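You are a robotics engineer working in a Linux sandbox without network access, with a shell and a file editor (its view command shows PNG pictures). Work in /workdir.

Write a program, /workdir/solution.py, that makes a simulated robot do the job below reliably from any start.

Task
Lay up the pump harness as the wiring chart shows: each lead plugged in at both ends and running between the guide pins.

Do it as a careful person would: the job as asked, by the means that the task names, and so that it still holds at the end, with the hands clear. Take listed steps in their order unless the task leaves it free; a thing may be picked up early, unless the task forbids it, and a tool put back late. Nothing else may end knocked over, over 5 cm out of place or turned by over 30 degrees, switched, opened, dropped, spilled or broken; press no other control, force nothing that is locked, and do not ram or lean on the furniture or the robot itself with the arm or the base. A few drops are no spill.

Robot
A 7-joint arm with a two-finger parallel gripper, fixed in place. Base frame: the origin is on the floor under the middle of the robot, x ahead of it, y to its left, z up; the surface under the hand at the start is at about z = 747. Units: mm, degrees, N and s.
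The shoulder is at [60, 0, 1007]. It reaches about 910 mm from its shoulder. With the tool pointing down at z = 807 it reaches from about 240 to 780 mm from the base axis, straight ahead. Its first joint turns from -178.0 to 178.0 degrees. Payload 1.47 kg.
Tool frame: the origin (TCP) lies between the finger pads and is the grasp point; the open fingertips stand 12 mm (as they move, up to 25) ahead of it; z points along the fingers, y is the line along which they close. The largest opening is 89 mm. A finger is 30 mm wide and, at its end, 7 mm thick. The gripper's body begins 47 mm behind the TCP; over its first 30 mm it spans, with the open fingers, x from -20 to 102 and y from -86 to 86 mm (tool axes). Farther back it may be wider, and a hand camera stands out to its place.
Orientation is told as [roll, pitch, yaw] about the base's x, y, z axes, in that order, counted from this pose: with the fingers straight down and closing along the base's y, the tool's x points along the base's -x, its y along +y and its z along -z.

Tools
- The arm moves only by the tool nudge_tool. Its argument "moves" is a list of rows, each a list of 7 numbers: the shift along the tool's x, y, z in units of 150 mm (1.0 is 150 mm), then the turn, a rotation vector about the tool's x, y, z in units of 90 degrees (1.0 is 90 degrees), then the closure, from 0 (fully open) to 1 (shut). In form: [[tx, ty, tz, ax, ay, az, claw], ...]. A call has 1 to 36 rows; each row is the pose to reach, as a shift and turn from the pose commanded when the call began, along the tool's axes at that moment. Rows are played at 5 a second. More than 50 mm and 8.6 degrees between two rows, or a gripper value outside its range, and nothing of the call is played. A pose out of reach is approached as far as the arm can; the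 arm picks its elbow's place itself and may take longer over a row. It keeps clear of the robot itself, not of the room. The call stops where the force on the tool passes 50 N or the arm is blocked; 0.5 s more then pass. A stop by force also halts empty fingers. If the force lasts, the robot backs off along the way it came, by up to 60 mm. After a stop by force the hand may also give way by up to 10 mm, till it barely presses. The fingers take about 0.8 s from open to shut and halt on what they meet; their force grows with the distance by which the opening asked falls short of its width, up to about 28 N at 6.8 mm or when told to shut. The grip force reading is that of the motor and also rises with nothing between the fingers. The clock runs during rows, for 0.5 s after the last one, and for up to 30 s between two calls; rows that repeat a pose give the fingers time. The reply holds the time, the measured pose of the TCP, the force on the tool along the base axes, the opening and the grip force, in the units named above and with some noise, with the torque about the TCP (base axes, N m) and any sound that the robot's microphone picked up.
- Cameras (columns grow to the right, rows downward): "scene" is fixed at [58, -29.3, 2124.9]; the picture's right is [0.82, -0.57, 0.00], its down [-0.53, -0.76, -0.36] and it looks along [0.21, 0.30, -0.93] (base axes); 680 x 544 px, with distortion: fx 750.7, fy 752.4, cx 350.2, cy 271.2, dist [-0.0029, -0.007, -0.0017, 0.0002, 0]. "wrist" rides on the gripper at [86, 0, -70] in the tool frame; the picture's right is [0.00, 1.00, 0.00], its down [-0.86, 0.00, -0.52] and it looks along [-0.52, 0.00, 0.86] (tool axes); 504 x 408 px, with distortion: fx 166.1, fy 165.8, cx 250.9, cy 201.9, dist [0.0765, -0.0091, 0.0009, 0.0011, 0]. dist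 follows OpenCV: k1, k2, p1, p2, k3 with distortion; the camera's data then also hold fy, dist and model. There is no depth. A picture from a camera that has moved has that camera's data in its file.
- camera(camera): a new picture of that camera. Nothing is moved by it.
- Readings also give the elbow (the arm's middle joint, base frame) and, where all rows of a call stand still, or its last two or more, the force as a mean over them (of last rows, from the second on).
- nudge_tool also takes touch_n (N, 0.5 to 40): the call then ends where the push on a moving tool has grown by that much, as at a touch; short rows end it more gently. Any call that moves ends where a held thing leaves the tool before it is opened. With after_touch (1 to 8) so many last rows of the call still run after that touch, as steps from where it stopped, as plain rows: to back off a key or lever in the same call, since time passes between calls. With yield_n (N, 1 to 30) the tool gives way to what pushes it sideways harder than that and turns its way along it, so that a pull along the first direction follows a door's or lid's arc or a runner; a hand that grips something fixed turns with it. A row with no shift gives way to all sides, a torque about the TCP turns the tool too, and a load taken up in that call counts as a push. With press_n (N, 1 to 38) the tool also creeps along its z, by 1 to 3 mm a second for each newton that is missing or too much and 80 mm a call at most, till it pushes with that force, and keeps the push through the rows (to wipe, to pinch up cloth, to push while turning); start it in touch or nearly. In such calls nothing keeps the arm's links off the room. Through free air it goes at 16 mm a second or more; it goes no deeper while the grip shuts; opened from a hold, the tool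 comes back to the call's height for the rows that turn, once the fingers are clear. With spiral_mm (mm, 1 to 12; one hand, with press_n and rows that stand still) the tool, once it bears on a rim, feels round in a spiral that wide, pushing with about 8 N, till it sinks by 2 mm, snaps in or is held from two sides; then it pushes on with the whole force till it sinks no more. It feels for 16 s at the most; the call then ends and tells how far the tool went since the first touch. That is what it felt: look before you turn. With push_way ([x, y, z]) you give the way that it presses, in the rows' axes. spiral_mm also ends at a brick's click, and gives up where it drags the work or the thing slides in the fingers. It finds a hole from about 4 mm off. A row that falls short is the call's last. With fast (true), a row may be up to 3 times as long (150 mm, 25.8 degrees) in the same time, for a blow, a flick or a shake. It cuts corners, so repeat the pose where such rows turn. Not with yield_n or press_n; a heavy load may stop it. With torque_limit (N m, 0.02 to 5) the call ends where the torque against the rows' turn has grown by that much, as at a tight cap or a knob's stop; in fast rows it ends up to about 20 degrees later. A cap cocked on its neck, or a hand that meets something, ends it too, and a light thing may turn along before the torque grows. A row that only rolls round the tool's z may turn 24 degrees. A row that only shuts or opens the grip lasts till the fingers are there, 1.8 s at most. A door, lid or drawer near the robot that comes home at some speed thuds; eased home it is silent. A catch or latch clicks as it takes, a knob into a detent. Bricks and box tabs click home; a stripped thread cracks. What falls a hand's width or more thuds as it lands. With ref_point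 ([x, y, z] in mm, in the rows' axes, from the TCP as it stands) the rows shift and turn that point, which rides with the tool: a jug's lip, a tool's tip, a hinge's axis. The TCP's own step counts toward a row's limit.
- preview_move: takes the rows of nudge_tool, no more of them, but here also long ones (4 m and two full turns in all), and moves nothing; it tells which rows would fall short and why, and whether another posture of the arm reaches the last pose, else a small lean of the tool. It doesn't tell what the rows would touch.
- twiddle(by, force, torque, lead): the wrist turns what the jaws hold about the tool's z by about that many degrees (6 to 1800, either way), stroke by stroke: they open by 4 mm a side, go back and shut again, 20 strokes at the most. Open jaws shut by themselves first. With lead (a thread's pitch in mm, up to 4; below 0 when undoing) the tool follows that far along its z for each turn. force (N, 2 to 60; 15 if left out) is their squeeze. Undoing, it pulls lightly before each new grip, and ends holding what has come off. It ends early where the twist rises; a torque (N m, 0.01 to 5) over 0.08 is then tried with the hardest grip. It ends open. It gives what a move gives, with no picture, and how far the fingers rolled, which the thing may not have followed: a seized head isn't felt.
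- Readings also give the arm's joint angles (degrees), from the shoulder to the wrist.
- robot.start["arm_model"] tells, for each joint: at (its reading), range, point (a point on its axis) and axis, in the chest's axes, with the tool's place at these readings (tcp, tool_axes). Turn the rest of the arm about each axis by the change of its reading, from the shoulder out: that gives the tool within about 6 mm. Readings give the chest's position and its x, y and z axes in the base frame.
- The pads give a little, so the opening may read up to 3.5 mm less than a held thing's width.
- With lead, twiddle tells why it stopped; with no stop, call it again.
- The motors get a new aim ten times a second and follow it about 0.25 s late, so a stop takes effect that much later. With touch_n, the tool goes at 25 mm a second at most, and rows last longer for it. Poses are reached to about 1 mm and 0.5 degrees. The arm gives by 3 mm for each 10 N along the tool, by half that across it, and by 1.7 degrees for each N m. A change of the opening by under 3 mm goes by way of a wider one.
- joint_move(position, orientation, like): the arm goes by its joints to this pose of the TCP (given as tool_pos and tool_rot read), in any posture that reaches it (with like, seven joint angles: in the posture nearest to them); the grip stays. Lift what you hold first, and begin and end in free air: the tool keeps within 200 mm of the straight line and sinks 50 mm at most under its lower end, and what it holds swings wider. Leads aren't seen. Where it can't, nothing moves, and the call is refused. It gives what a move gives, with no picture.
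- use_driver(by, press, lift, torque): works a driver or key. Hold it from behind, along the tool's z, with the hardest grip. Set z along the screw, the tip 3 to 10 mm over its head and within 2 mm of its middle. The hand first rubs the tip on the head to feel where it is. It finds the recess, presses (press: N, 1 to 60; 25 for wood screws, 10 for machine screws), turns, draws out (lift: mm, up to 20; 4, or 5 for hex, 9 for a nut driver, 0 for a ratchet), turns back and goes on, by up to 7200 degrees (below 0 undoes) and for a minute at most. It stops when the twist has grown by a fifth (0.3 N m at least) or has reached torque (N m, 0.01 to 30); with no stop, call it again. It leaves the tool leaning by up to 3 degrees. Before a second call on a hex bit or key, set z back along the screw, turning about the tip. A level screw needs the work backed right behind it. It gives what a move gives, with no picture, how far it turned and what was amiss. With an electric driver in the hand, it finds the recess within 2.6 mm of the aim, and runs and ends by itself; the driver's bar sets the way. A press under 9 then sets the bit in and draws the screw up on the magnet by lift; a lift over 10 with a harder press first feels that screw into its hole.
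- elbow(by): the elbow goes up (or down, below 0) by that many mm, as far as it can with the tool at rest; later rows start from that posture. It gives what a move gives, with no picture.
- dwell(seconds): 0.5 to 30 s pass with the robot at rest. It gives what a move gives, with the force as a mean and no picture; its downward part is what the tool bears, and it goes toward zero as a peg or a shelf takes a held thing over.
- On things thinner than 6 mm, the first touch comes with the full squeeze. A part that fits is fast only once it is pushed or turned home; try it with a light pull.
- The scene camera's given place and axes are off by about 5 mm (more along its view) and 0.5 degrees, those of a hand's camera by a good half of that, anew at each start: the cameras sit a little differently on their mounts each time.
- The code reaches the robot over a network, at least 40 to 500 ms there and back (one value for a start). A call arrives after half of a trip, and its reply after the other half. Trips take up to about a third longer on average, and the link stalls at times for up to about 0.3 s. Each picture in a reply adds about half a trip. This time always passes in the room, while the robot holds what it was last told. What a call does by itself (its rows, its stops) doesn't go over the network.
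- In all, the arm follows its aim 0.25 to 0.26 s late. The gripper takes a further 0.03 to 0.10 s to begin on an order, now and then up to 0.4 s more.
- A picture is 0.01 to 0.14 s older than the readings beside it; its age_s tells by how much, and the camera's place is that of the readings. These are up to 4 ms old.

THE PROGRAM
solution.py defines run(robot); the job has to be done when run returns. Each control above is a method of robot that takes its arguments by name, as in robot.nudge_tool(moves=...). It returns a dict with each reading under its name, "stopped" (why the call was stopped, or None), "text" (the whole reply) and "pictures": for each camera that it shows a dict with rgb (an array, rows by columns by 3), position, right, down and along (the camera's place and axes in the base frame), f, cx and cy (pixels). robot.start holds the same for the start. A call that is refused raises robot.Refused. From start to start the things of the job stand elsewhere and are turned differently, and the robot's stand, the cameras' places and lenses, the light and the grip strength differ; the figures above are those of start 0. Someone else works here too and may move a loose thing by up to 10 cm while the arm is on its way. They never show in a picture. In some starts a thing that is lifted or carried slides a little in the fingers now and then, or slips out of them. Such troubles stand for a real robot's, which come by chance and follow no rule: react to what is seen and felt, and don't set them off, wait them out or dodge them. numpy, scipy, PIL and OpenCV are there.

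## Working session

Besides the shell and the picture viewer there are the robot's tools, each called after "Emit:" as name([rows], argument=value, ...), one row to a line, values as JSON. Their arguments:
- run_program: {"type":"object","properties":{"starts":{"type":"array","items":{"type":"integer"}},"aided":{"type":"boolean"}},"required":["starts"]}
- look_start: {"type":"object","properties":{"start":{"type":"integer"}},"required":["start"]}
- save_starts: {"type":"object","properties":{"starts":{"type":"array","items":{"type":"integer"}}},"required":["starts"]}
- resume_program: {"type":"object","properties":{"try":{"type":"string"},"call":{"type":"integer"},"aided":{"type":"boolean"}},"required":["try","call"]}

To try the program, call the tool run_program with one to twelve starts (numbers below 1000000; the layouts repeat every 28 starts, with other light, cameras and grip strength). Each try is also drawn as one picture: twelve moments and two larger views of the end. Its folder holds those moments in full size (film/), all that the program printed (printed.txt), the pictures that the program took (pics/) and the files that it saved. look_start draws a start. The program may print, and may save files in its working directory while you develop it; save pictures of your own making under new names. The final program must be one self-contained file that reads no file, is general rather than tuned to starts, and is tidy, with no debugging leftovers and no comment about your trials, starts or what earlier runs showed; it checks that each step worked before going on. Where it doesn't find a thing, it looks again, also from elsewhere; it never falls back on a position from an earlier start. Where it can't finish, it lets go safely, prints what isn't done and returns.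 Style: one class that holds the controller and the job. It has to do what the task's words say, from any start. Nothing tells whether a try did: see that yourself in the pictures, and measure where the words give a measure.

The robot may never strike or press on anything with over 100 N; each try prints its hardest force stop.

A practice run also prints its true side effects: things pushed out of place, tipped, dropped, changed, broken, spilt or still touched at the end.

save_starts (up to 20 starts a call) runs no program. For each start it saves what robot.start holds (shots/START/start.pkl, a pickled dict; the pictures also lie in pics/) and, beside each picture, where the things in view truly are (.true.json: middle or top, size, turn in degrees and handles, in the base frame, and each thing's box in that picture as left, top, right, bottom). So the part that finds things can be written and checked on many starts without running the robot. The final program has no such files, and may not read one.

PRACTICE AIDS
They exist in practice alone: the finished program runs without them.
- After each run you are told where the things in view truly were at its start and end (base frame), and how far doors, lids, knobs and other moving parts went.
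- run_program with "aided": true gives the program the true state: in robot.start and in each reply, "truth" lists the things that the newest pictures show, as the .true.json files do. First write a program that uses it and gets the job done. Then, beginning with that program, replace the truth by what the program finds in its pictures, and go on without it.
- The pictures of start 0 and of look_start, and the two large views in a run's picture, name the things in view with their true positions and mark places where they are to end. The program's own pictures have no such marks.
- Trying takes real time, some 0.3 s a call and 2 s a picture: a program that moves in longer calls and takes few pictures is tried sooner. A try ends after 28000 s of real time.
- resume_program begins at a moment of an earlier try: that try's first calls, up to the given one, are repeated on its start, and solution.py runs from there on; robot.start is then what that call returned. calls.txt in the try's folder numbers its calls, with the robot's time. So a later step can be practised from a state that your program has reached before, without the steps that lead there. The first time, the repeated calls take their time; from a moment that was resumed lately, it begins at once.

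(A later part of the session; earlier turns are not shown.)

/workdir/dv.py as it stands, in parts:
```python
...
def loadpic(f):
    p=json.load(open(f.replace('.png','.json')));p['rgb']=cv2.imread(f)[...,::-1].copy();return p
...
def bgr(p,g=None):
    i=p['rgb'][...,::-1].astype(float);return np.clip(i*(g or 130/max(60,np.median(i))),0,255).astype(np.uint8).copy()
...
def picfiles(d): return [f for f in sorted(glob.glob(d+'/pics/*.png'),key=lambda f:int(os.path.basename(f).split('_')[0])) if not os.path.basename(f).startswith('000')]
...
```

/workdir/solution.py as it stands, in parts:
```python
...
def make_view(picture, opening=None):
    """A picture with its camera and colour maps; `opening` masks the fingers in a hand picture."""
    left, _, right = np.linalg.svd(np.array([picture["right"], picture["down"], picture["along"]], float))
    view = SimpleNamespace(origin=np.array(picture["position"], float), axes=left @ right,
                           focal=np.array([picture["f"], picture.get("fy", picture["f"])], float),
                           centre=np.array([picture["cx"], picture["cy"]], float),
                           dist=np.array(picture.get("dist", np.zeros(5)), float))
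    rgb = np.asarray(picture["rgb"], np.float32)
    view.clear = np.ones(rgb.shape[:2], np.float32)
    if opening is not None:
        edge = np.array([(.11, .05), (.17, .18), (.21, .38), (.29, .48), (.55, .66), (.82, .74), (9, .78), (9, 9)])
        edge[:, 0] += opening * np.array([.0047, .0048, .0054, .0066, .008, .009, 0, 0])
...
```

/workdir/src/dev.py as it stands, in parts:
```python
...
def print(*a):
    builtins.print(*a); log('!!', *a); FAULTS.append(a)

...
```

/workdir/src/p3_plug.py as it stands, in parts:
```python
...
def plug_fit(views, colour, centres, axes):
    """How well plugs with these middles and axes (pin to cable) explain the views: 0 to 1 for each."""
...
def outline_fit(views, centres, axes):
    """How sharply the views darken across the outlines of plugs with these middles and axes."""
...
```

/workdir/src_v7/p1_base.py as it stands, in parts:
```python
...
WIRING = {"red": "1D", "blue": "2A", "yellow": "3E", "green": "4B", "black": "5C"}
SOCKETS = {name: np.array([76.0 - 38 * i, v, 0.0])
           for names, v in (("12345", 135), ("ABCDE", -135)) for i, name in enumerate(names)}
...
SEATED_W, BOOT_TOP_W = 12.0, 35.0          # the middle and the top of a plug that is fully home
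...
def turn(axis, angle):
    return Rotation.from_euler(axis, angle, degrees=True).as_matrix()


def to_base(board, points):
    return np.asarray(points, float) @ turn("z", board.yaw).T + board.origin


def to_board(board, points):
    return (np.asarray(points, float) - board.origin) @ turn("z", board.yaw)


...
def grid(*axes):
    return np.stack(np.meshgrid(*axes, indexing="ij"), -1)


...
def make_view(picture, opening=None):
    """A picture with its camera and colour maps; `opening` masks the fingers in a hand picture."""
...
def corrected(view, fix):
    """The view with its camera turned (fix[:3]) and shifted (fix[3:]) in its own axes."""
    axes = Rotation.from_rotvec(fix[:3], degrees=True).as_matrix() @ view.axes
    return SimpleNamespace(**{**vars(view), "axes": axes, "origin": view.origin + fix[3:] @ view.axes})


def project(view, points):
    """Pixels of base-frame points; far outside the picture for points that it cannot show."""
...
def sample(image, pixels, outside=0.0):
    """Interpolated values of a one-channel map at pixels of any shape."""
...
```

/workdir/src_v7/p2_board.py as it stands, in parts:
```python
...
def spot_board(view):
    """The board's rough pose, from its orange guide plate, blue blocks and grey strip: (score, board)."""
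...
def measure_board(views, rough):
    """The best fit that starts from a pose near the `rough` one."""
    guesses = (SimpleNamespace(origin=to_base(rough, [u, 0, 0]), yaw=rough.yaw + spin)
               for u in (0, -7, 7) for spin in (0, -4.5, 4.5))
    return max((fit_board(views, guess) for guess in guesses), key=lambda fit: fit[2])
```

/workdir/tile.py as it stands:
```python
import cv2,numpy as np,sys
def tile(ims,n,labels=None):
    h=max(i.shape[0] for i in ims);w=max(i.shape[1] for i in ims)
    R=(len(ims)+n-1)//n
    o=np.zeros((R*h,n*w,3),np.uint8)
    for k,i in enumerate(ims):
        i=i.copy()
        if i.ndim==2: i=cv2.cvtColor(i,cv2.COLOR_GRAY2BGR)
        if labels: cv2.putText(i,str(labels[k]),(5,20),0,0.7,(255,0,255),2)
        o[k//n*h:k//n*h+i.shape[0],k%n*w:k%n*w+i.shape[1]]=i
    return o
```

View /workdir/v/a.png

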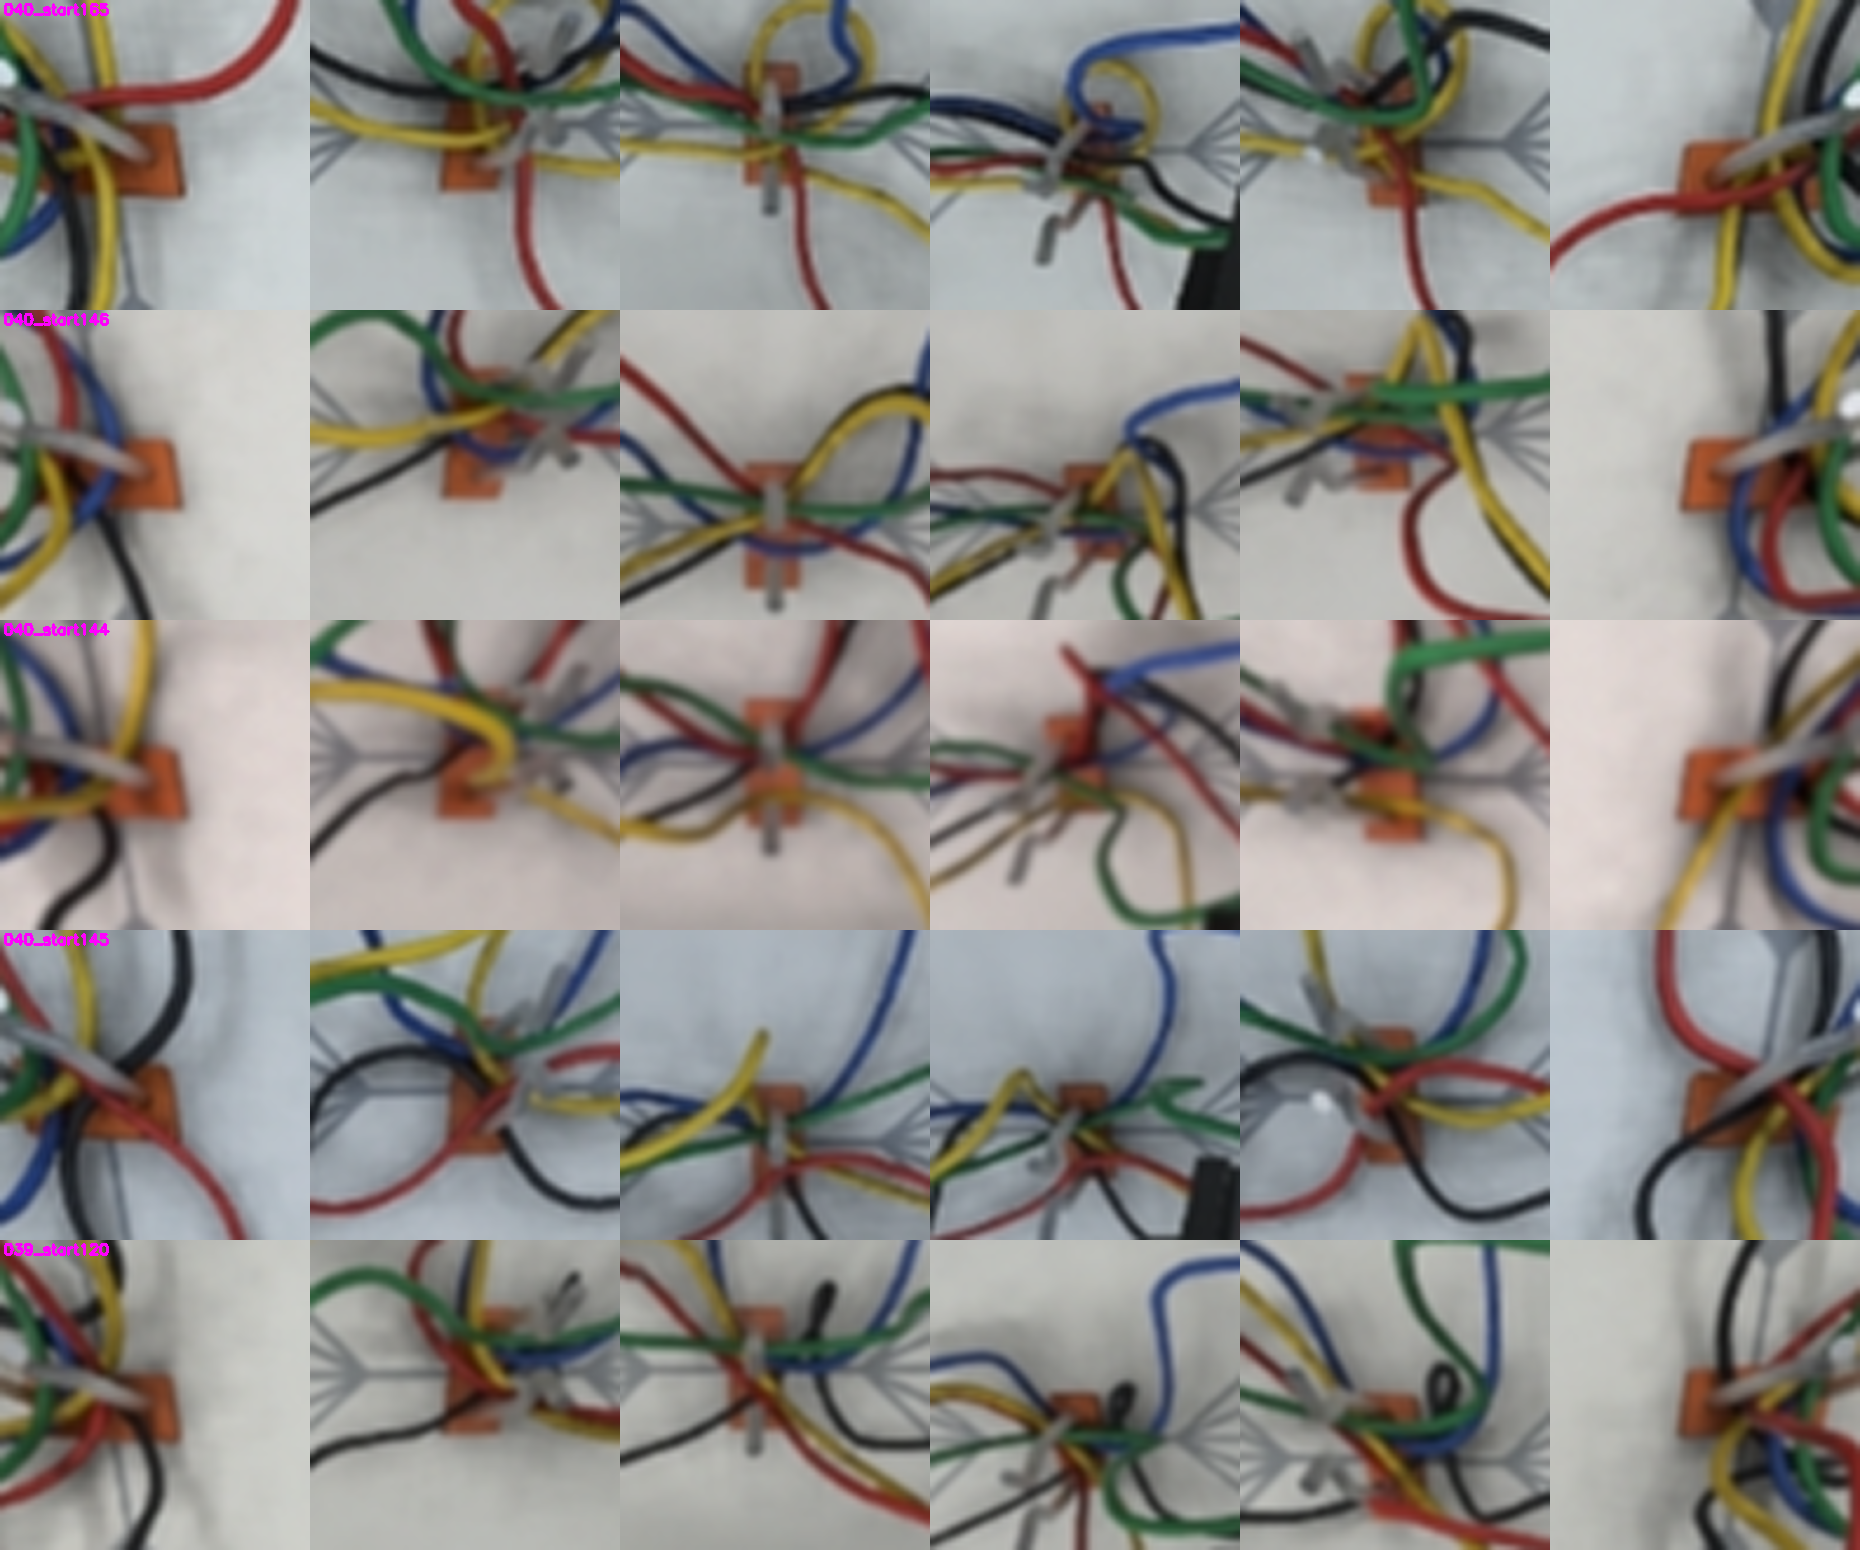

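Emit:
run_program(starts=[147,150,153,156,158,159,162,168])

```text
start 147: the program ran to its end; ended at 1217 s after 676 calls; force stops 0; side effects: none; picture: runs/041_start147/film.png
truly, at the start (base frame, mm): red harness lead middle [291.0, 698.0, 743.0]; red harness plug middle [185.0, 616.0, 746.0], turned -43.0 degrees; red harness plug middle [218.0, 586.0, 746.0], turned -43.0 degrees; blue harness lead middle [654.0, 189.0, 743.0]; blue harness plug middle [551.0, 101.0, 746.0], turned -33.0 degrees; blue harness plug middle [588.0, 77.0, 746.0], turned -33.0 degrees; yellow harness lead middle [750.0, -20.0, 743.0]; yellow harness plug middle [618.0, -35.0, 746.0], turned -74.0 degrees; yellow harness plug middle [629.0, -77.0, 746.0], turned -74.0 degrees; green harness lead middle [156.0, 708.0, 743.0]; green harness plug middle [67.0, 609.0, 746.0], turned -33.0 degrees; green harness plug middle [104.0, 585.0, 746.0], turned -33.0 degrees; black harness lead middle [317.0, 516.0, 743.0]; black harness plug middle [221.0, 424.0, 746.0], turned -36.0 degrees; black harness plug middle [256.0, 398.0, 746.0], turned -36.0 degrees
truly, at the end (base frame, mm): red harness lead middle [497.0, 358.0, 812.0]; red harness plug middle [435.0, 485.0, 785.0], turned -173.0 degrees; red harness plug middle [546.0, 214.0, 785.0], turned 38.0 degrees; blue harness lead middle [511.0, 364.0, 813.0]; blue harness plug middle [409.0, 458.0, 785.0], turned -129.0 degrees; blue harness plug middle [627.0, 294.0, 785.0], turned 67.0 degrees; yellow harness lead middle [478.0, 315.0, 818.0]; yellow harness plug middle [382.0, 431.0, 785.0], turned -129.0 degrees; yellow harness plug middle [519.0, 186.0, 785.0], turned -4.0 degrees; green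 harness lead middle [490.0, 349.0, 822.0]; green harness plug middle [355.0, 404.0, 785.0], turned -84.0 degrees; green harness plug middle [600.0, 267.0, 785.0], turned 29.0 degrees; black harness lead middle [466.0, 337.0, 814.0]; black harness plug middle [328.0, 378.0, 785.0], turned -173.0 degrees; black harness plug middle [573.0, 241.0, 785.0], turned 33.0 degrees
5 of 5 leads are plugged in and run between the guide pins

start 150: the program ran to its end; ended at 1808 s after 838 calls; force stops 1, the hardest at 50 N; side effects: none; picture: runs/041_start150/film.png
truly, at the start (base frame, mm): red harness lead middle [505.0, 344.0, 744.0]; red harness plug middle [367.0, 345.0, 746.0], turned -81.0 degrees; red harness plug middle [385.0, 288.0, 746.0], turned -82.0 degrees; blue harness lead middle [512.0, -293.0, 743.0]; blue harness plug middle [404.0, -215.0, 746.0], turned -116.0 degrees; blue harness plug middle [384.0, -254.0, 746.0], turned -116.0 degrees; yellow harness lead middle [524.0, -354.0, 743.0]; yellow harness plug middle [396.0, -313.0, 746.0], turned -67.0 degrees; yellow harness plug middle [413.0, -354.0, 746.0], turned -67.0 degrees; green harness lead middle [452.0, 366.0, 743.0]; green harness plug middle [351.0, 454.0, 746.0], turned -119.0 degrees; green harness plug middle [328.0, 416.0, 746.0], turned -123.0 degrees; black harness lead middle [366.0, 205.0, 743.0]; black harness plug middle [248.0, 204.0, 746.0], turned -104.0 degrees; black harness plug middle [237.0, 162.0, 746.0], turned -104.0 degrees
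truly, at the end (base frame, mm): red harness lead middle [445.0, 7.0, 819.0]; red harness plug middle [501.0, 135.0, 785.0], turned 143.0 degrees; red harness plug middle [387.0, -135.0, 785.0], turned -5.0 degrees; blue harness lead middle [473.0, -2.0, 811.0]; blue harness plug middle [463.0, 135.0, 785.0], turned -176.0 degrees; blue harness plug middle [501.0, -134.0, 786.0], turned 40.0 degrees; yellow harness lead middle [417.0, -20.0, 816.0]; yellow harness plug middle [425.0, 135.0, 785.0], turned -175.0 degrees; yellow harness plug middle [349.0, -135.0, 785.0], turned -95.0 degrees; green harness lead middle [409.0, 9.0, 822.0]; green harness plug middle [387.0, 135.0, 785.0], turned 0.0 degrees; green harness plug middle [463.0, -135.0, 785.0], turned 88.0 degrees; black harness lead middle [401.0, 16.0, 801.0]; black harness plug middle [349.0, 135.0, 785.0], turned -174.0 degrees; black harness plug middle [425.0, -135.0, 785.0], turned -4.0 degrees; wiring chart middle [679.0, -16.0, 873.0], turned -86.0 degrees
green: the fingers met something beside the plug
green: the fingers met something beside the plug
5 of 5 leads are plugged in and run between the guide pins

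start 153: the program ran to its end; ended at 1469 s after 765 calls; force stops 0; side effects: none; picture: runs/041_start153/film.png
truly, at the start (base frame, mm): red harness lead middle [194.0, 698.0, 744.0]; red harness plug middle [108.0, 596.0, 746.0], turned -28.0 degrees; red harness plug middle [148.0, 572.0, 746.0], turned -33.0 degrees; blue harness lead middle [669.0, 218.0, 743.0]; blue harness plug middle [537.0, 201.0, 746.0], turned -73.0 degrees; blue harness plug middle [550.0, 159.0, 746.0], turned -73.0 degrees; yellow harness lead middle [794.0, 181.0, 743.0]; yellow harness plug middle [676.0, 120.0, 746.0], turned -53.0 degrees; yellow harness plug middle [702.0, 85.0, 746.0], turned -53.0 degrees; green harness lead middle [121.0, 608.0, 743.0]; green harness plug middle [-6.0, 567.0, 746.0], turned -63.0 degrees; green harness plug middle [14.0, 528.0, 746.0], turned -62.0 degrees; black harness lead middle [294.0, 591.0, 743.0]; black harness plug middle [178.0, 541.0, 746.0], turned -70.0 degrees; black harness plug middle [192.0, 499.0, 746.0], turned -70.0 degrees
truly, at the end (base frame, mm): red harness lead middle [406.0, 410.0, 813.0]; red harness plug middle [475.0, 284.0, 786.0], turned 37.0 degrees; red harness plug middle [365.0, 556.0, 785.0], turned -115.0 degrees; blue harness lead middle [445.0, 439.0, 816.0]; blue harness plug middle [338.0, 529.0, 785.0], turned -121.0 degrees; blue harness plug middle [556.0, 365.0, 785.0], turned 83.0 degrees; yellow harness lead middle [407.0, 388.0, 810.0]; yellow harness plug middle [311.0, 502.0, 785.0], turned -124.0 degrees; yellow harness plug middle [448.0, 257.0, 785.0], turned 41.0 degrees; green harness lead middle [412.0, 418.0, 826.0]; green harness plug middle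 [284.0, 475.0, 785.0], turned -84.0 degrees; green harness plug middle [529.0, 338.0, 785.0], turned 42.0 degrees; black harness lead middle [385.0, 391.0, 805.0]; black harness plug middle [257.0, 448.0, 785.0], turned -176.0 degrees; black harness plug middle [502.0, 311.0, 785.0], turned 39.0 degrees
blue: the fingers met something beside the plug
blue: the fingers met something beside the plug
5 of 5 leads are plugged in and run between the guide pins

start 156: the program ran to its end; ended at 1658 s after 916 calls; force stops 2, the hardest at 50 N; side effects: none; picture: runs/041_start156/film.png
truly, at the start (base frame, mm): red harness lead middle [361.0, 401.0, 743.0]; red harness plug middle [242.0, 342.0, 746.0], turned -55.0 degrees; red harness plug middle [266.0, 306.0, 746.0], turned -55.0 degrees; blue harness lead middle [520.0, -227.0, 743.0]; blue harness plug middle [386.0, -245.0, 746.0], turned -66.0 degrees; blue harness plug middle [404.0, -286.0, 746.0], turned -66.0 degrees; yellow harness lead middle [523.0, -373.0, 743.0]; yellow harness plug middle [389.0, -366.0, 746.0], turned -83.0 degrees; yellow harness plug middle [394.0, -410.0, 746.0], turned -83.0 degrees; green harness lead middle [471.0, 426.0, 744.0]; green harness plug middle [348.0, 475.0, 747.0], turned -102.0 degrees; green harness plug middle [343.0, 453.0, 746.0], turned -111.0 degrees; black harness lead middle [360.0, 67.0, 762.0]; black harness plug middle [257.0, 140.0, 746.0], turned -116.0 degrees; black harness plug middle [238.0, 101.0, 746.0], turned -116.0 degrees
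truly, at the end (base frame, mm): red harness lead middle [421.0, 14.0, 820.0]; red harness plug middle [387.0, -135.0, 785.0], turned -141.0 degrees; red harness plug middle [501.0, 136.0, 785.0], turned 109.0 degrees; blue harness lead middle [469.0, -2.0, 814.0]; blue harness plug middle [463.0, 136.0, 785.0], turned -175.0 degrees; blue harness plug middle [501.0, -135.0, 785.0], turned 40.0 degrees; yellow harness lead middle [407.0, -15.0, 811.0]; yellow harness plug middle [425.0, 135.0, 785.0], turned -174.0 degrees; yellow harness plug middle [349.0, -135.0, 785.0], turned -4.0 degrees; green harness lead middle [422.0, 13.0, 811.0]; green harness plug middle [463.0, -134.0, 786.0], turned -4.0 degrees; green harness plug middle [388.0, 134.0, 787.0], turned 95.0 degrees; black harness lead middle [425.0, 11.0, 805.0]; black harness plug middle [349.0, 135.0, 785.0], turned 160.0 degrees; black harness plug middle [425.0, -135.0, 786.0], turned -6.0 degrees; wiring chart middle [726.0, 106.0, 873.0], turned -101.0 degrees
the fingers did not close on the cable alone
red: the fingers met something beside the plug
red: the fingers met something beside the plug
red: the fingers met something beside the plug
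red: the fingers met something beside the plug
5 of 5 leads are plugged in and run between the guide pins

start 158: the program ran to its end; ended at 1409 s after 692 calls; force stops 0; side effects: none; picture: runs/041_start158/film.png
truly, at the start (base frame, mm): red harness lead middle [107.0, 542.0, 744.0]; red harness plug middle [-24.0, 529.0, 746.0], turned -75.0 degrees; red harness plug middle [-12.0, 487.0, 746.0], turned -75.0 degrees; blue harness lead middle [579.0, 294.0, 743.0]; blue harness plug middle [483.0, 213.0, 746.0], turned -38.0 degrees; blue harness plug middle [517.0, 186.0, 746.0], turned -38.0 degrees; yellow harness lead middle [529.0, 223.0, 743.0]; yellow harness plug middle [467.0, 105.0, 746.0], turned -18.0 degrees; yellow harness plug middle [509.0, 91.0, 746.0], turned -18.0 degrees; green harness lead middle [135.0, 749.0, 743.0]; green harness plug middle [3.0, 731.0, 746.0], turned -73.0 degrees; green harness plug middle [16.0, 689.0, 746.0], turned -73.0 degrees; black harness lead middle [174.0, 632.0, 743.0]; black harness plug middle [73.0, 544.0, 746.0], turned -39.0 degrees; black harness plug middle [107.0, 517.0, 746.0], turned -39.0 degrees
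truly, at the end (base frame, mm): red harness lead middle [361.0, 425.0, 809.0]; red harness plug middle [294.0, 556.0, 785.0], turned 159.0 degrees; red harness plug middle [404.0, 284.0, 786.0], turned 39.0 degrees; blue harness lead middle [353.0, 405.0, 813.0]; blue harness plug middle [485.0, 365.0, 785.0], turned 87.0 degrees; blue harness plug middle [267.0, 529.0, 786.0], turned -120.0 degrees; yellow harness lead middle [333.0, 393.0, 825.0]; yellow harness plug middle [240.0, 502.0, 785.0], turned -124.0 degrees; yellow harness plug middle [378.0, 257.0, 786.0], turned -6.0 degrees; green harness lead middle [333.0, 404.0, 818.0]; green harness plug middle [214.0, 475.0, 786.0], turned 139.0 degrees; green harness plug middle [458.0, 338.0, 785.0], turned 39.0 degrees; black harness lead middle [321.0, 400.0, 816.0]; black harness plug middle [187.0, 448.0, 785.0], turned 140.0 degrees; black harness plug middle [431.0, 311.0, 786.0], turned 39.0 degrees
5 of 5 leads are plugged in and run between the guide pins

start 159: the program ran to its end; ended at 1438 s after 794 calls; force stops 0; side effects: none; picture: runs/041_start159/film.png
truly, at the start (base frame, mm): red harness lead middle [460.0, 347.0, 743.0]; red harness plug middle [327.0, 336.0, 746.0], turned -76.0 degrees; red harness plug middle [337.0, 294.0, 746.0], turned -76.0 degrees; blue harness lead middle [384.0, -224.0, 743.0]; blue harness plug middle [272.0, -153.0, 746.0], turned -90.0 degrees; blue harness plug middle [271.0, -197.0, 746.0], turned -90.0 degrees; yellow harness lead middle [419.0, -345.0, 743.0]; yellow harness plug middle [290.0, -380.0, 746.0], turned -65.0 degrees; yellow harness plug middle [308.0, -420.0, 746.0], turned -65.0 degrees; green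 harness lead middle [539.0, 460.0, 743.0]; green harness plug middle [405.0, 466.0, 746.0], turned -83.0 degrees; green harness plug middle [410.0, 422.0, 746.0], turned -83.0 degrees; black harness lead middle [314.0, 195.0, 743.0]; black harness plug middle [237.0, 134.0, 746.0], turned -89.0 degrees; black harness plug middle [237.0, 90.0, 746.0], turned -89.0 degrees
truly, at the end (base frame, mm): red harness lead middle [443.0, 12.0, 815.0]; red harness plug middle [501.0, 135.0, 785.0], turned 139.0 degrees; red harness plug middle [387.0, -135.0, 785.0], turned -5.0 degrees; blue harness lead middle [426.0, -22.0, 802.0]; blue harness plug middle [463.0, 135.0, 785.0], turned -175.0 degrees; blue harness plug middle [501.0, -135.0, 786.0], turned -146.0 degrees; yellow harness lead middle [417.0, -14.0, 816.0]; yellow harness plug middle [425.0, 135.0, 785.0], turned -174.0 degrees; yellow harness plug middle [349.0, -135.0, 785.0], turned -10.0 degrees; green harness lead middle [433.0, 3.0, 823.0]; green harness plug middle [387.0, 135.0, 785.0], turned -130.0 degrees; green harness plug middle [463.0, -135.0, 785.0], turned -5.0 degrees; black harness lead middle [377.0, 4.0, 788.0]; black harness plug middle [349.0, 135.0, 785.0], turned 2.0 degrees; black harness plug middle [425.0, -135.0, 785.0], turned -5.0 degrees
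5 of 5 leads are plugged in and run between the guide pins

start 162: the program ran to its end; ended at 1454 s after 735 calls; force stops 0; side effects: none; picture: runs/041_start162/film.png
truly, at the start (base frame, mm): red harness lead middle [270.0, 656.0, 743.0]; red harness plug middle [217.0, 534.0, 746.0], turned -14.0 degrees; red harness plug middle [259.0, 523.0, 746.0], turned -14.0 degrees; blue harness lead middle [676.0, 198.0, 743.0]; blue harness plug middle [581.0, 104.0, 746.0], turned -36.0 degrees; blue harness plug middle [616.0, 78.0, 746.0], turned -36.0 degrees; yellow harness lead middle [757.0, 60.0, 743.0]; yellow harness plug middle [649.0, -18.0, 746.0], turned -44.0 degrees; yellow harness plug middle [680.0, -49.0, 746.0], turned -45.0 degrees; green harness lead middle [173.0, 647.0, 743.0]; green harness plug middle [75.0, 556.0, 746.0], turned -37.0 degrees; green harness plug middle [110.0, 529.0, 746.0], turned -37.0 degrees; black harness lead middle [307.0, 462.0, 743.0]; black harness plug middle [199.0, 384.0, 746.0], turned -45.0 degrees; black harness plug middle [230.0, 353.0, 746.0], turned -45.0 degrees
truly, at the end (base frame, mm): red harness lead middle [486.0, 363.0, 811.0]; red harness plug middle [435.0, 485.0, 785.0], turned -173.0 degrees; red harness plug middle [546.0, 214.0, 785.0], turned 37.0 degrees; blue harness lead middle [508.0, 374.0, 808.0]; blue harness plug middle [408.0, 459.0, 785.0], turned -130.0 degrees; blue harness plug middle [626.0, 294.0, 785.0], turned 69.0 degrees; yellow harness lead middle [477.0, 320.0, 821.0]; yellow harness plug middle [382.0, 431.0, 785.0], turned -130.0 degrees; yellow harness plug middle [519.0, 186.0, 785.0], turned -5.0 degrees; green harness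 lead middle [488.0, 354.0, 822.0]; green harness plug middle [355.0, 405.0, 785.0], turned -83.0 degrees; green harness plug middle [600.0, 267.0, 785.0], turned 30.0 degrees; black harness lead middle [465.0, 335.0, 814.0]; black harness plug middle [328.0, 378.0, 785.0], turned -172.0 degrees; black harness plug middle [573.0, 240.0, 786.0], turned 33.0 degrees
the fingers did not close on the cable alone
5 of 5 leads are plugged in and run between the guide pins

start 168: the program ran to its end; ended at 1751 s after 857 calls; force stops 0; side effects: none; picture: runs/041_start168/film.png
truly, at the start (base frame, mm): red harness lead middle [216.0, 678.0, 744.0]; red harness plug middle [152.0, 562.0, 746.0], turned -22.0 degrees; red harness plug middle [193.0, 545.0, 746.0], turned -18.0 degrees; blue harness lead middle [626.0, 202.0, 743.0]; blue harness plug middle [512.0, 140.0, 746.0], turned -44.0 degrees; blue harness plug middle [542.0, 94.0, 746.0], turned -50.0 degrees; yellow harness lead middle [652.0, 186.0, 745.0]; yellow harness plug middle [611.0, 72.0, 746.0], turned 0.0 degrees; yellow harness plug middle [650.0, 42.0, 746.0], turned -11.0 degrees; green harness lead middle [133.0, 611.0, 743.0]; green harness plug middle [18.0, 543.0, 746.0], turned -50.0 degrees; green harness plug middle [46.0, 509.0, 746.0], turned -50.0 degrees; black harness lead middle [231.0, 453.0, 743.0]; black harness plug middle [122.0, 375.0, 746.0], turned -45.0 degrees; black harness plug middle [153.0, 344.0, 746.0], turned -45.0 degrees
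truly, at the end (base frame, mm): red harness lead middle [409.0, 354.0, 818.0]; red harness plug middle [365.0, 485.0, 785.0], turned -175.0 degrees; red harness plug middle [475.0, 214.0, 785.0], turned 40.0 degrees; blue harness lead middle [443.0, 369.0, 813.0]; blue harness plug middle [338.0, 458.0, 785.0], turned -130.0 degrees; blue harness plug middle [556.0, 294.0, 785.0], turned 76.0 degrees; yellow harness lead middle [402.0, 330.0, 821.0]; yellow harness plug middle [311.0, 432.0, 785.0], turned -130.0 degrees; yellow harness plug middle [449.0, 186.0, 786.0], turned 114.0 degrees; green harness lead middle [412.0, 348.0, 828.0]; green harness plug middle [284.0, 405.0, 785.0], turned -84.0 degrees; green harness plug middle [529.0, 267.0, 785.0], turned 42.0 degrees; black harness lead middle [397.0, 329.0, 795.0]; black harness plug middle [259.0, 377.0, 789.0], turned -176.0 degrees; black harness plug middle [501.0, 241.0, 786.0], turned 40.0 degrees
5 of 5 leads are plugged in and run between the guide pins
```

```bash
cd /workdir; cmp solution.py final_v1.py; cat > ch.py <<'EOF'
from dv import *
import sys, glob
tiles=[]
for r in sorted(glob.glob('/workdir/runs/039_*')+glob.glob('/workdir/runs/04[01]_*')):
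    fs=picfiles(r)
    ps=[loadpic(f) for f in fs[:9] if 'wrist' in f]
    ps=[p for p in ps if -0.999<p['along'][2]]
    p=next(p for p in ps if p['position'][2]<1030 and p['position'][2]>980)
    im=bgr(p)[0:130,130:380]
    im=cv2.resize(im,(400,208),interpolation=cv2.INTER_CUBIC);cv2.putText(im,r[-8:],(3,14),0,.5,(255,0,255),2);tiles.append(im)
while len(tiles)%4: tiles.append(0*tiles[0])
cv2.imwrite('v/b.png',np.vstack([np.hstack(tiles[i:i+4]) for i in range(0,len(tiles),4)]))
EOF
python3 ch.py
```

```text
(no output)
```

```bash
cd /workdir; cat > zs.py <<'EOF'
"""zs.py run x y step: a socket, enlarged, in every picture that shows it from the side"""
from dv import *
import sys
r=sys.argv[1];P=np.array([float(sys.argv[2]),float(sys.argv[3]),788.]);tiles=[]
for f in picfiles('/workdir/runs/'+r):
    if 'wrist' not in f: continue
    p=loadpic(f);v=make_view(p,26);px=project(v,P);d=P-v.origin;n=np.linalg.norm(d)
    if not(20<px[0]<484 and 20<px[1]<300) or n>400 or abs(d[2])/n>.8: continue
    s=np.linalg.norm(project(v,P+[0,0,10])-project(v,P-[0,0,10]))/20/np.sqrt(1-(d[2]/n)**2)
    w=int(64*s)
    c=cv2.resize(cv2.getRectSubPix(bgr(p),(w,w),tuple(map(float,px))),(180,180),interpolation=cv2.INTER_CUBIC)
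    cv2.putText(c,f.split('/')[-1][:3],(3,14),0,.5,(255,0,255),2);tiles.append(c)
tiles=tiles[::max(1,-(-len(tiles)//40))]
while len(tiles)%10: tiles.append(0*tiles[0])
cv2.imwrite('v/a.png',np.vstack([np.hstack(tiles[i:i+10]) for i in range(0,len(tiles),10)]))
EOF
python3 zs.py 041_start168 257 378; awk '{print $4}' runs/041_start168/calls.txt | sort | uniq -c; grep -v -E '^[0-9]+ [0-9.]+ s (nudge_tool|camera|joint_move)$' runs/041_start1{50,56,68}/calls.txt | head
```

```text
    209 camera
     52 joint_move
    596 nudge_tool
```

View /workdir/v/a.png

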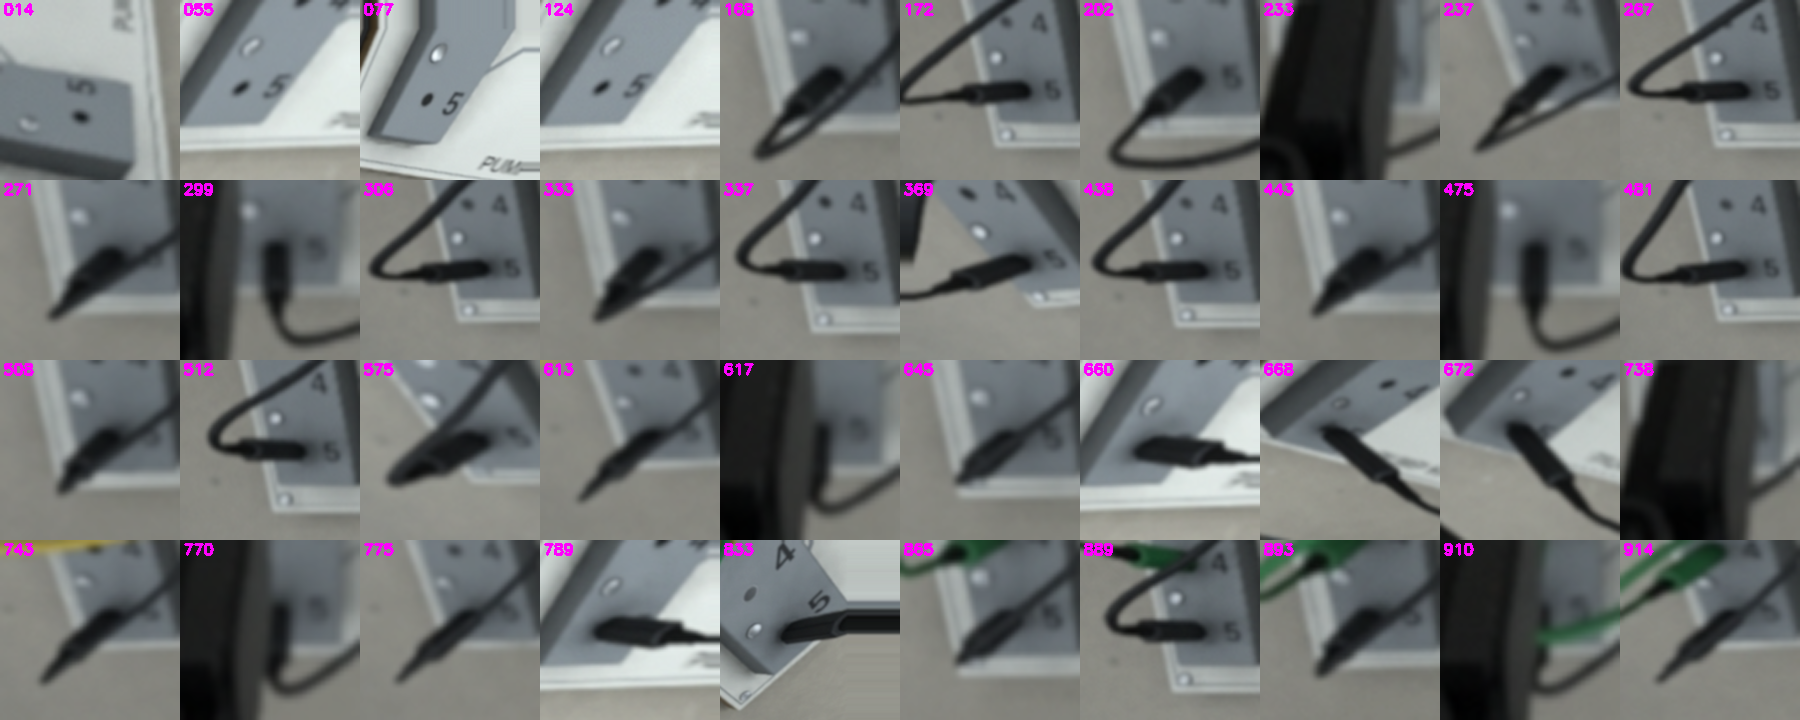

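View /workdir/v/b.png

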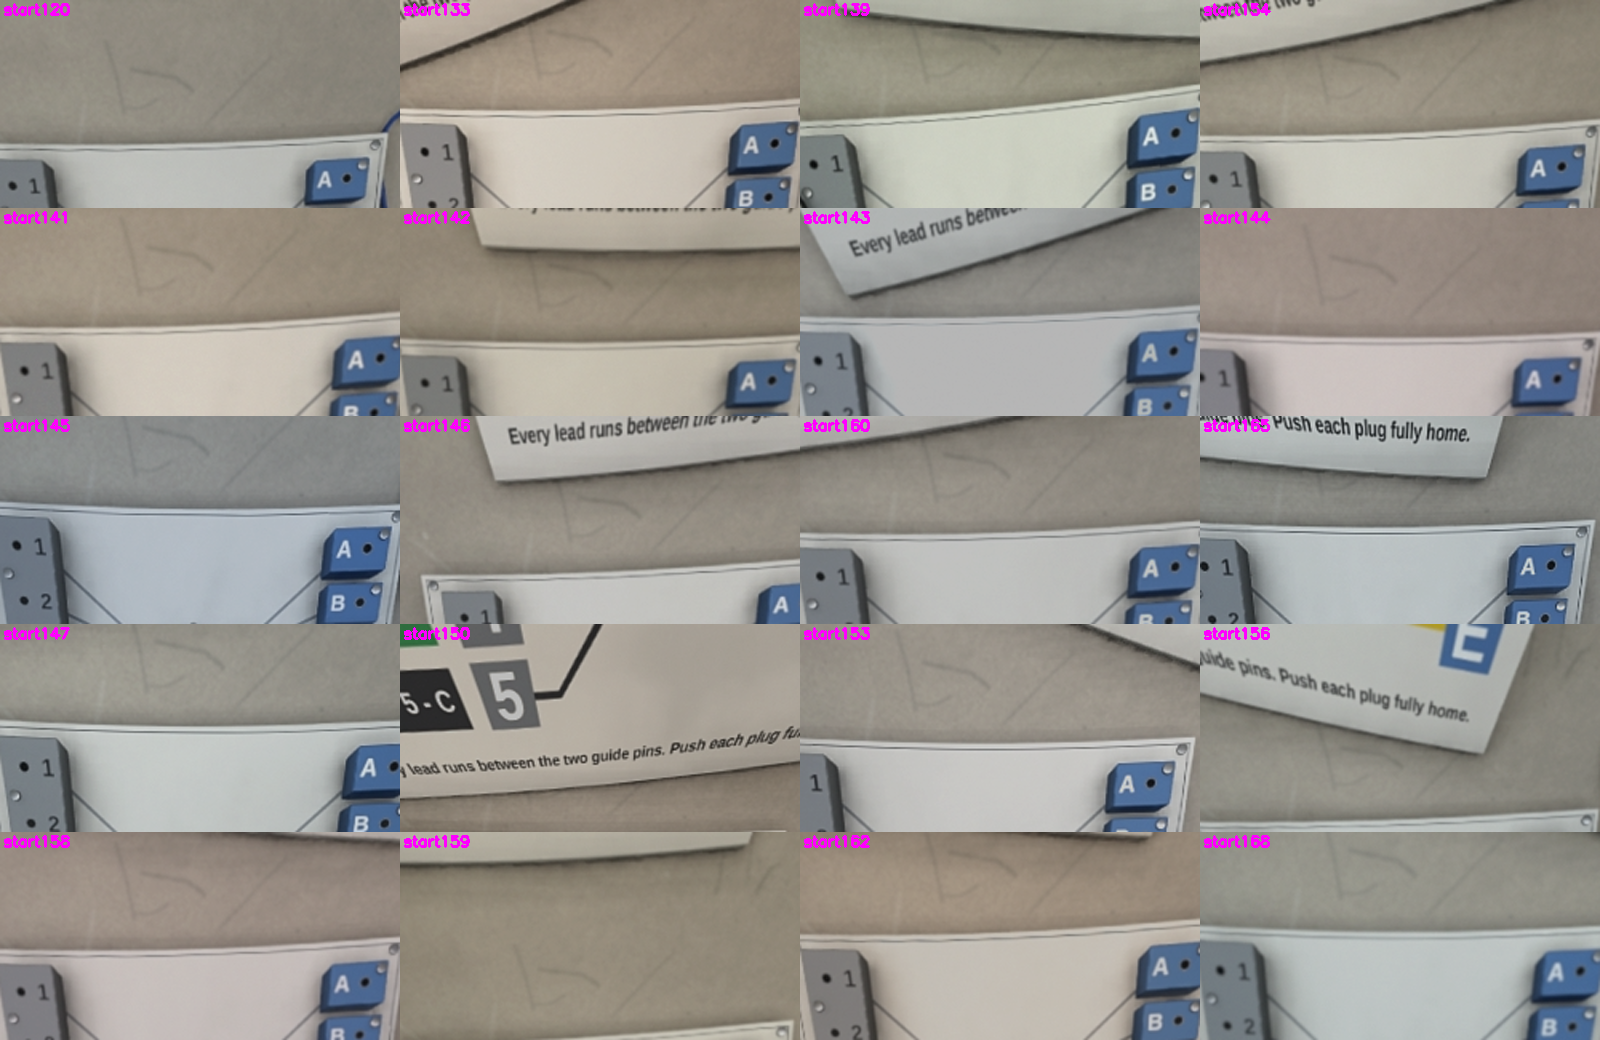

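```bash
cd /workdir; cat > hz.py <<'EOF'
"""hz.py run names: plug heights by vision, for each survey"""
from dv import *
import sys
r=sys.argv[1];fs=[f for f in picfiles('/workdir/runs/'+r) if 'wrist' in f];ps=[loadpic(f) for f in fs]
k0=next(k for k,p in enumerate(ps) if -0.999<p['along'][2] and 980<p['position'][2]<1030)
V=[make_view(p,26) for p in ps[k0:k0+7]];board,fix,used=measure_board(V,spot_board(V[0])[1])
pickle.dump((board,fix,{},0),open('runs/%s/paths000.pkl'%r,'wb'))
B=[to_board(board,p['position']) for p in ps]
col={n:c for c,ns in WIRING.items() for n in ns}
out=[r+' used %d z %.1f'%(used,board.origin[2])]
for k in range(k0+7,len(ps)-6):
    if not(B[k][0]<-90 and abs(B[k][1])<130 and B[k+6][0]<-90 and abs(B[k+6][1])<130 and abs(B[k+3][1])<40): continue
    views=[corrected(make_view(p,26),fix) for p in ps[k:k+7]];s=fs[k].split('/')[-1][:3]
    for n in sys.argv[2]:
        g=grid(np.arange(-3,8.1,.5),np.arange(-10,10.1,2.5),np.arange(-10,10.1,2.5)).reshape(-1,3)
        ax=np.c_[np.tan(np.radians(g[:,1:])),np.ones(len(g))];ax/=np.linalg.norm(ax,axis=1,keepdims=True)
        c=to_base(board,SOCKETS[n]+ax*(SEATED_W+g[:,:1]));ax=ax@turn('z',board.yaw).T
        vs=[v for v in views if sample(v.clear,project(v,c[:1]))[0]>.9]
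        pf=plug_fit(vs,col[n],c,ax);f=outline_fit(vs,c,ax)
        s+=' | %s %s'%(n,g[np.argsort(-f)[:10]].mean(0).round(1).tolist() if pf.max()>.12 else '-')
    out.append(s)
print('\n'.join(out))
EOF
(python3 hz.py 041_start168 5C3E > /tmp/h1 2>&1 & python3 hz.py 041_start156 4B5C > /tmp/h2 2>&1 & python3 hz.py 040_start141 C53E > /tmp/h3 2>&1 & wait); cat /tmp/h1 /tmp/h2 /tmp/h3; grep camera runs/041_start168/calls.txt | awk '{printf "%s ",$1}' | cut -c1-420; echo; ls runs/041_start168/pics | grep png | cut -c1-3 | tr '\n' ' ' | cut -c1-460
```

```text
041_start168 used 33 z 773.5
159 | 5 [1.2, 0.0, 1.5] | C [1.4, 0.0, -1.0] | 3 - | E -
193 | 5 [1.2, 0.0, 0.8] | C [1.2, 0.5, -1.8] | 3 - | E -
226 | 5 [1.4, 4.5, -3.5] | C [2.2, 0.0, -1.8] | 3 - | E -
263 | 5 [4.0, 1.5, -4.0] | C [3.3, 2.5, 4.8] | 3 - | E -
293 | 5 [3.6, 2.5, -4.0] | C [3.2, 1.5, 5.0] | 3 - | E -
325 | 5 [6.2, 2.5, -5.2] | C [2.0, 0.0, 3.0] | 3 - | E -
434 | 5 [5.2, 2.5, -4.0] | C [1.5, 0.8, 2.5] | 3 - | E -
469 | 5 [4.0, 1.2, -1.2] | C [3.4, 0.2, 5.0] | 3 - | E -
501 | 5 [5.5, 4.2, -5.0] | C [2.5, 0.0, 3.8] | 3 - | E -
606 | 5 [5.2, 4.0, -4.0] | C [3.0, 2.2, 4.8] | 3 [0.5, 0.0, 1.2] | E [3.4, 0.0, -3.2]
638 | 5 [5.4, 2.5, -3.5] | C [3.0, 0.0, 5.5] | 3 [1.0, 0.0, 1.0] | E [2.8, 0.0, -2.5]
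732 | 5 [5.5, 2.5, -3.8] | C [3.6, 0.8, 5.8] | 3 [1.2, 0.0, 0.5] | E [4.2, 1.2, -1.2]
765 | 5 [4.8, 2.5, -2.2] | C [2.8, 0.0, 5.0] | 3 [1.2, 0.0, 1.5] | E [1.8, 0.5, -2.0]
857 | 5 [4.6, 2.8, -2.8] | C [2.8, 0.0, 4.5] | 3 [0.6, 0.0, 0.5] | E [1.8, 0.0, -2.5]
886 | 5 [5.2, 2.5, -3.5] | C [3.2, 0.0, 5.0] | 3 [1.2, 0.0, 1.8] | E [2.2, 0.0, -2.5]
905 | 5 [4.8, 2.5, -2.5] | C [3.0, 0.0, 4.5] | 3 [0.2, 0.0, 1.2] | E [1.8, 0.0, -2.5]
041_start156 used 24 z 773.9
138 | 4 - | B - | 5 [1.4, -0.2, 0.8] | C [2.8, 2.5, 2.2]
175 | 4 - | B - | 5 [1.2, 0.0, 0.5] | C [1.5, 2.2, 1.8]
288 | 4 - | B - | 5 [1.2, 0.2, 0.0] | C [2.4, 1.5, -2.2]
326 | 4 - | B - | 5 [1.4, 0.0, 0.8] | C [1.8, 2.5, 1.2]
437 | 4 - | B - | 5 [1.4, 0.0, -0.5] | C [1.6, 1.5, 1.2]
467 | 4 - | B - | 5 [1.4, 0.0, -0.5] | C [2.6, 2.0, -1.0]
566 | 4 [1.4, 0.8, 1.8] | B [1.2, 0.0, -3.2] | 5 [1.6, 0.0, 0.5] | C [2.8, 2.5, -1.0]
595 | 4 [2.3, 0.0, 1.8] | B [1.0, 0.0, -1.2] | 5 [1.4, 0.0, 0.5] | C [1.5, 0.0, 1.2]
627 | 4 [5.4, 0.5, -5.5] | B [1.0, 0.0, -1.5] | 5 [1.4, 0.2, -0.5] | C [1.8, 0.8, -1.8]
663 | 4 [5.4, 0.0, -4.8] | B [1.2, -2.5, 1.5] | 5 [1.4, 0.0, 0.8] | C [3.8, 2.5, -1.2]
913 | 4 [5.1, 1.5, -3.0] | B [2.6, -1.0, 1.5] | 5 [1.6, 0.0, 0.5] | C [4.4, 2.5, -1.0]
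943 | 4 [3.8, 2.5, -3.0] | B [2.2, -1.2, 2.5] | 5 [1.4, 0.0, -0.5] | C [1.6, 0.0, 1.0]
961 | 4 [3.6, 2.5, -3.5] | B [1.8, 0.0, 4.0] | 5 [0.8, 0.0, -0.5] | C [3.4, 2.5, -0.8]
040_start141 used 31 z 773.8
140 | C - | 5 - | 3 - | E -
175 | C - | 5 - | 3 - | E -
301 | C [2.4, 0.0, -2.0] | 5 [1.3, 0.0, -0.8] | 3 - | E -
336 | C [2.0, 0.5, -0.5] | 5 [1.2, 0.0, 0.5] | 3 - | E -
367 | C [1.6, 0.0, -1.5] | 5 [1.4, 0.0, -0.5] | 3 - | E -
395 | C [4.2, 0.0, 4.0] | 5 [1.3, 0.0, -0.8] | 3 - | E -
428 | C [4.7, 0.0, 2.8] | 5 [0.8, -0.5, 1.0] | 3 - | E -
461 | C [4.6, 0.0, 3.0] | 5 [1.0, -0.5, 0.5] | 3 - | E -
563 | C [4.0, 0.0, 1.8] | 5 [1.1, 0.0, 0.5] | 3 [0.8, 0.0, 0.0] | E [4.2, 4.8, 4.0]
593 | C [4.3, 0.0, 2.2] | 5 [1.0, -0.5, 1.5] | 3 [0.6, 0.0, 0.5] | E [2.1, 1.5, 0.2]
760 | C [4.8, 0.0, 2.5] | 5 [1.4, 0.0, 0.2] | 3 [0.8, 0.0, 0.0] | E [1.7, 1.8, 1.2]
790 | C [5.2, 0.0, 2.5] | 5 [1.0, -1.2, 1.2] | 3 [0.4, 0.0, 0.5] | E [2.6, 2.5, 1.0]
877 | C [4.8, 0.0, 3.2] | 5 [1.1, -0.2, 0.5] | 3 [-0.4, 0.0, 0.5] | E [2.4, 2.0, 1.0]
906 | C [3.5, 0.0, 1.2] | 5 [0.8, 0.0, 0.8] | 3 [0.8, 0.0, 0.2] | E [-1.2, 1.0, -1.5]
923 | C [4.4, 0.0, 2.0] | 5 [1.4, -0.5, 1.0] | 3 [0.8, 0.0, 0.5] | E [3.2, 2.0, 1.8]
5 7 11 14 17 21 24 27 29 31 34 36 39 42 44 46 48 50 52 54 56 58 60 62 64 91 94 96 98 100 102 105 107 109 128 131 134 136 138 140 144 158 161 163 166 168 170 174 188 191 194 196 198 200 204 222 225 227 229 231 233 237 250 253 255 258 260 262 266 280 283 285 287 289 291 295 298 300 302 305 308 310 313 315 318 321 323 325 352 354 357 360 362 364 383 386 389 391 393 395 399 416 419 421 423 425 427 431 446 449 451 453 455

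000 000 006 009 014 018 022 028 032 036 039 041 045 048 051 055 057 060 062 065 067 070 072 074 077 080 082 116 120 122 124 127 129 132 135 137 159 162 166 168 170 172 177 193 196 199 202 204 206 211 226 229 233 235 237 239 243 263 267 269 271 273 275 279 293 297 299 302 304 306 310 325 329 331 333 335 337 341 345 347 349 352 355 357 360 363 366 369 371 373 402 404 407 410 412 414 434 438 441 443 445 447 451 469 472 475 477 479 481 485 501 504 506 508 510 
```

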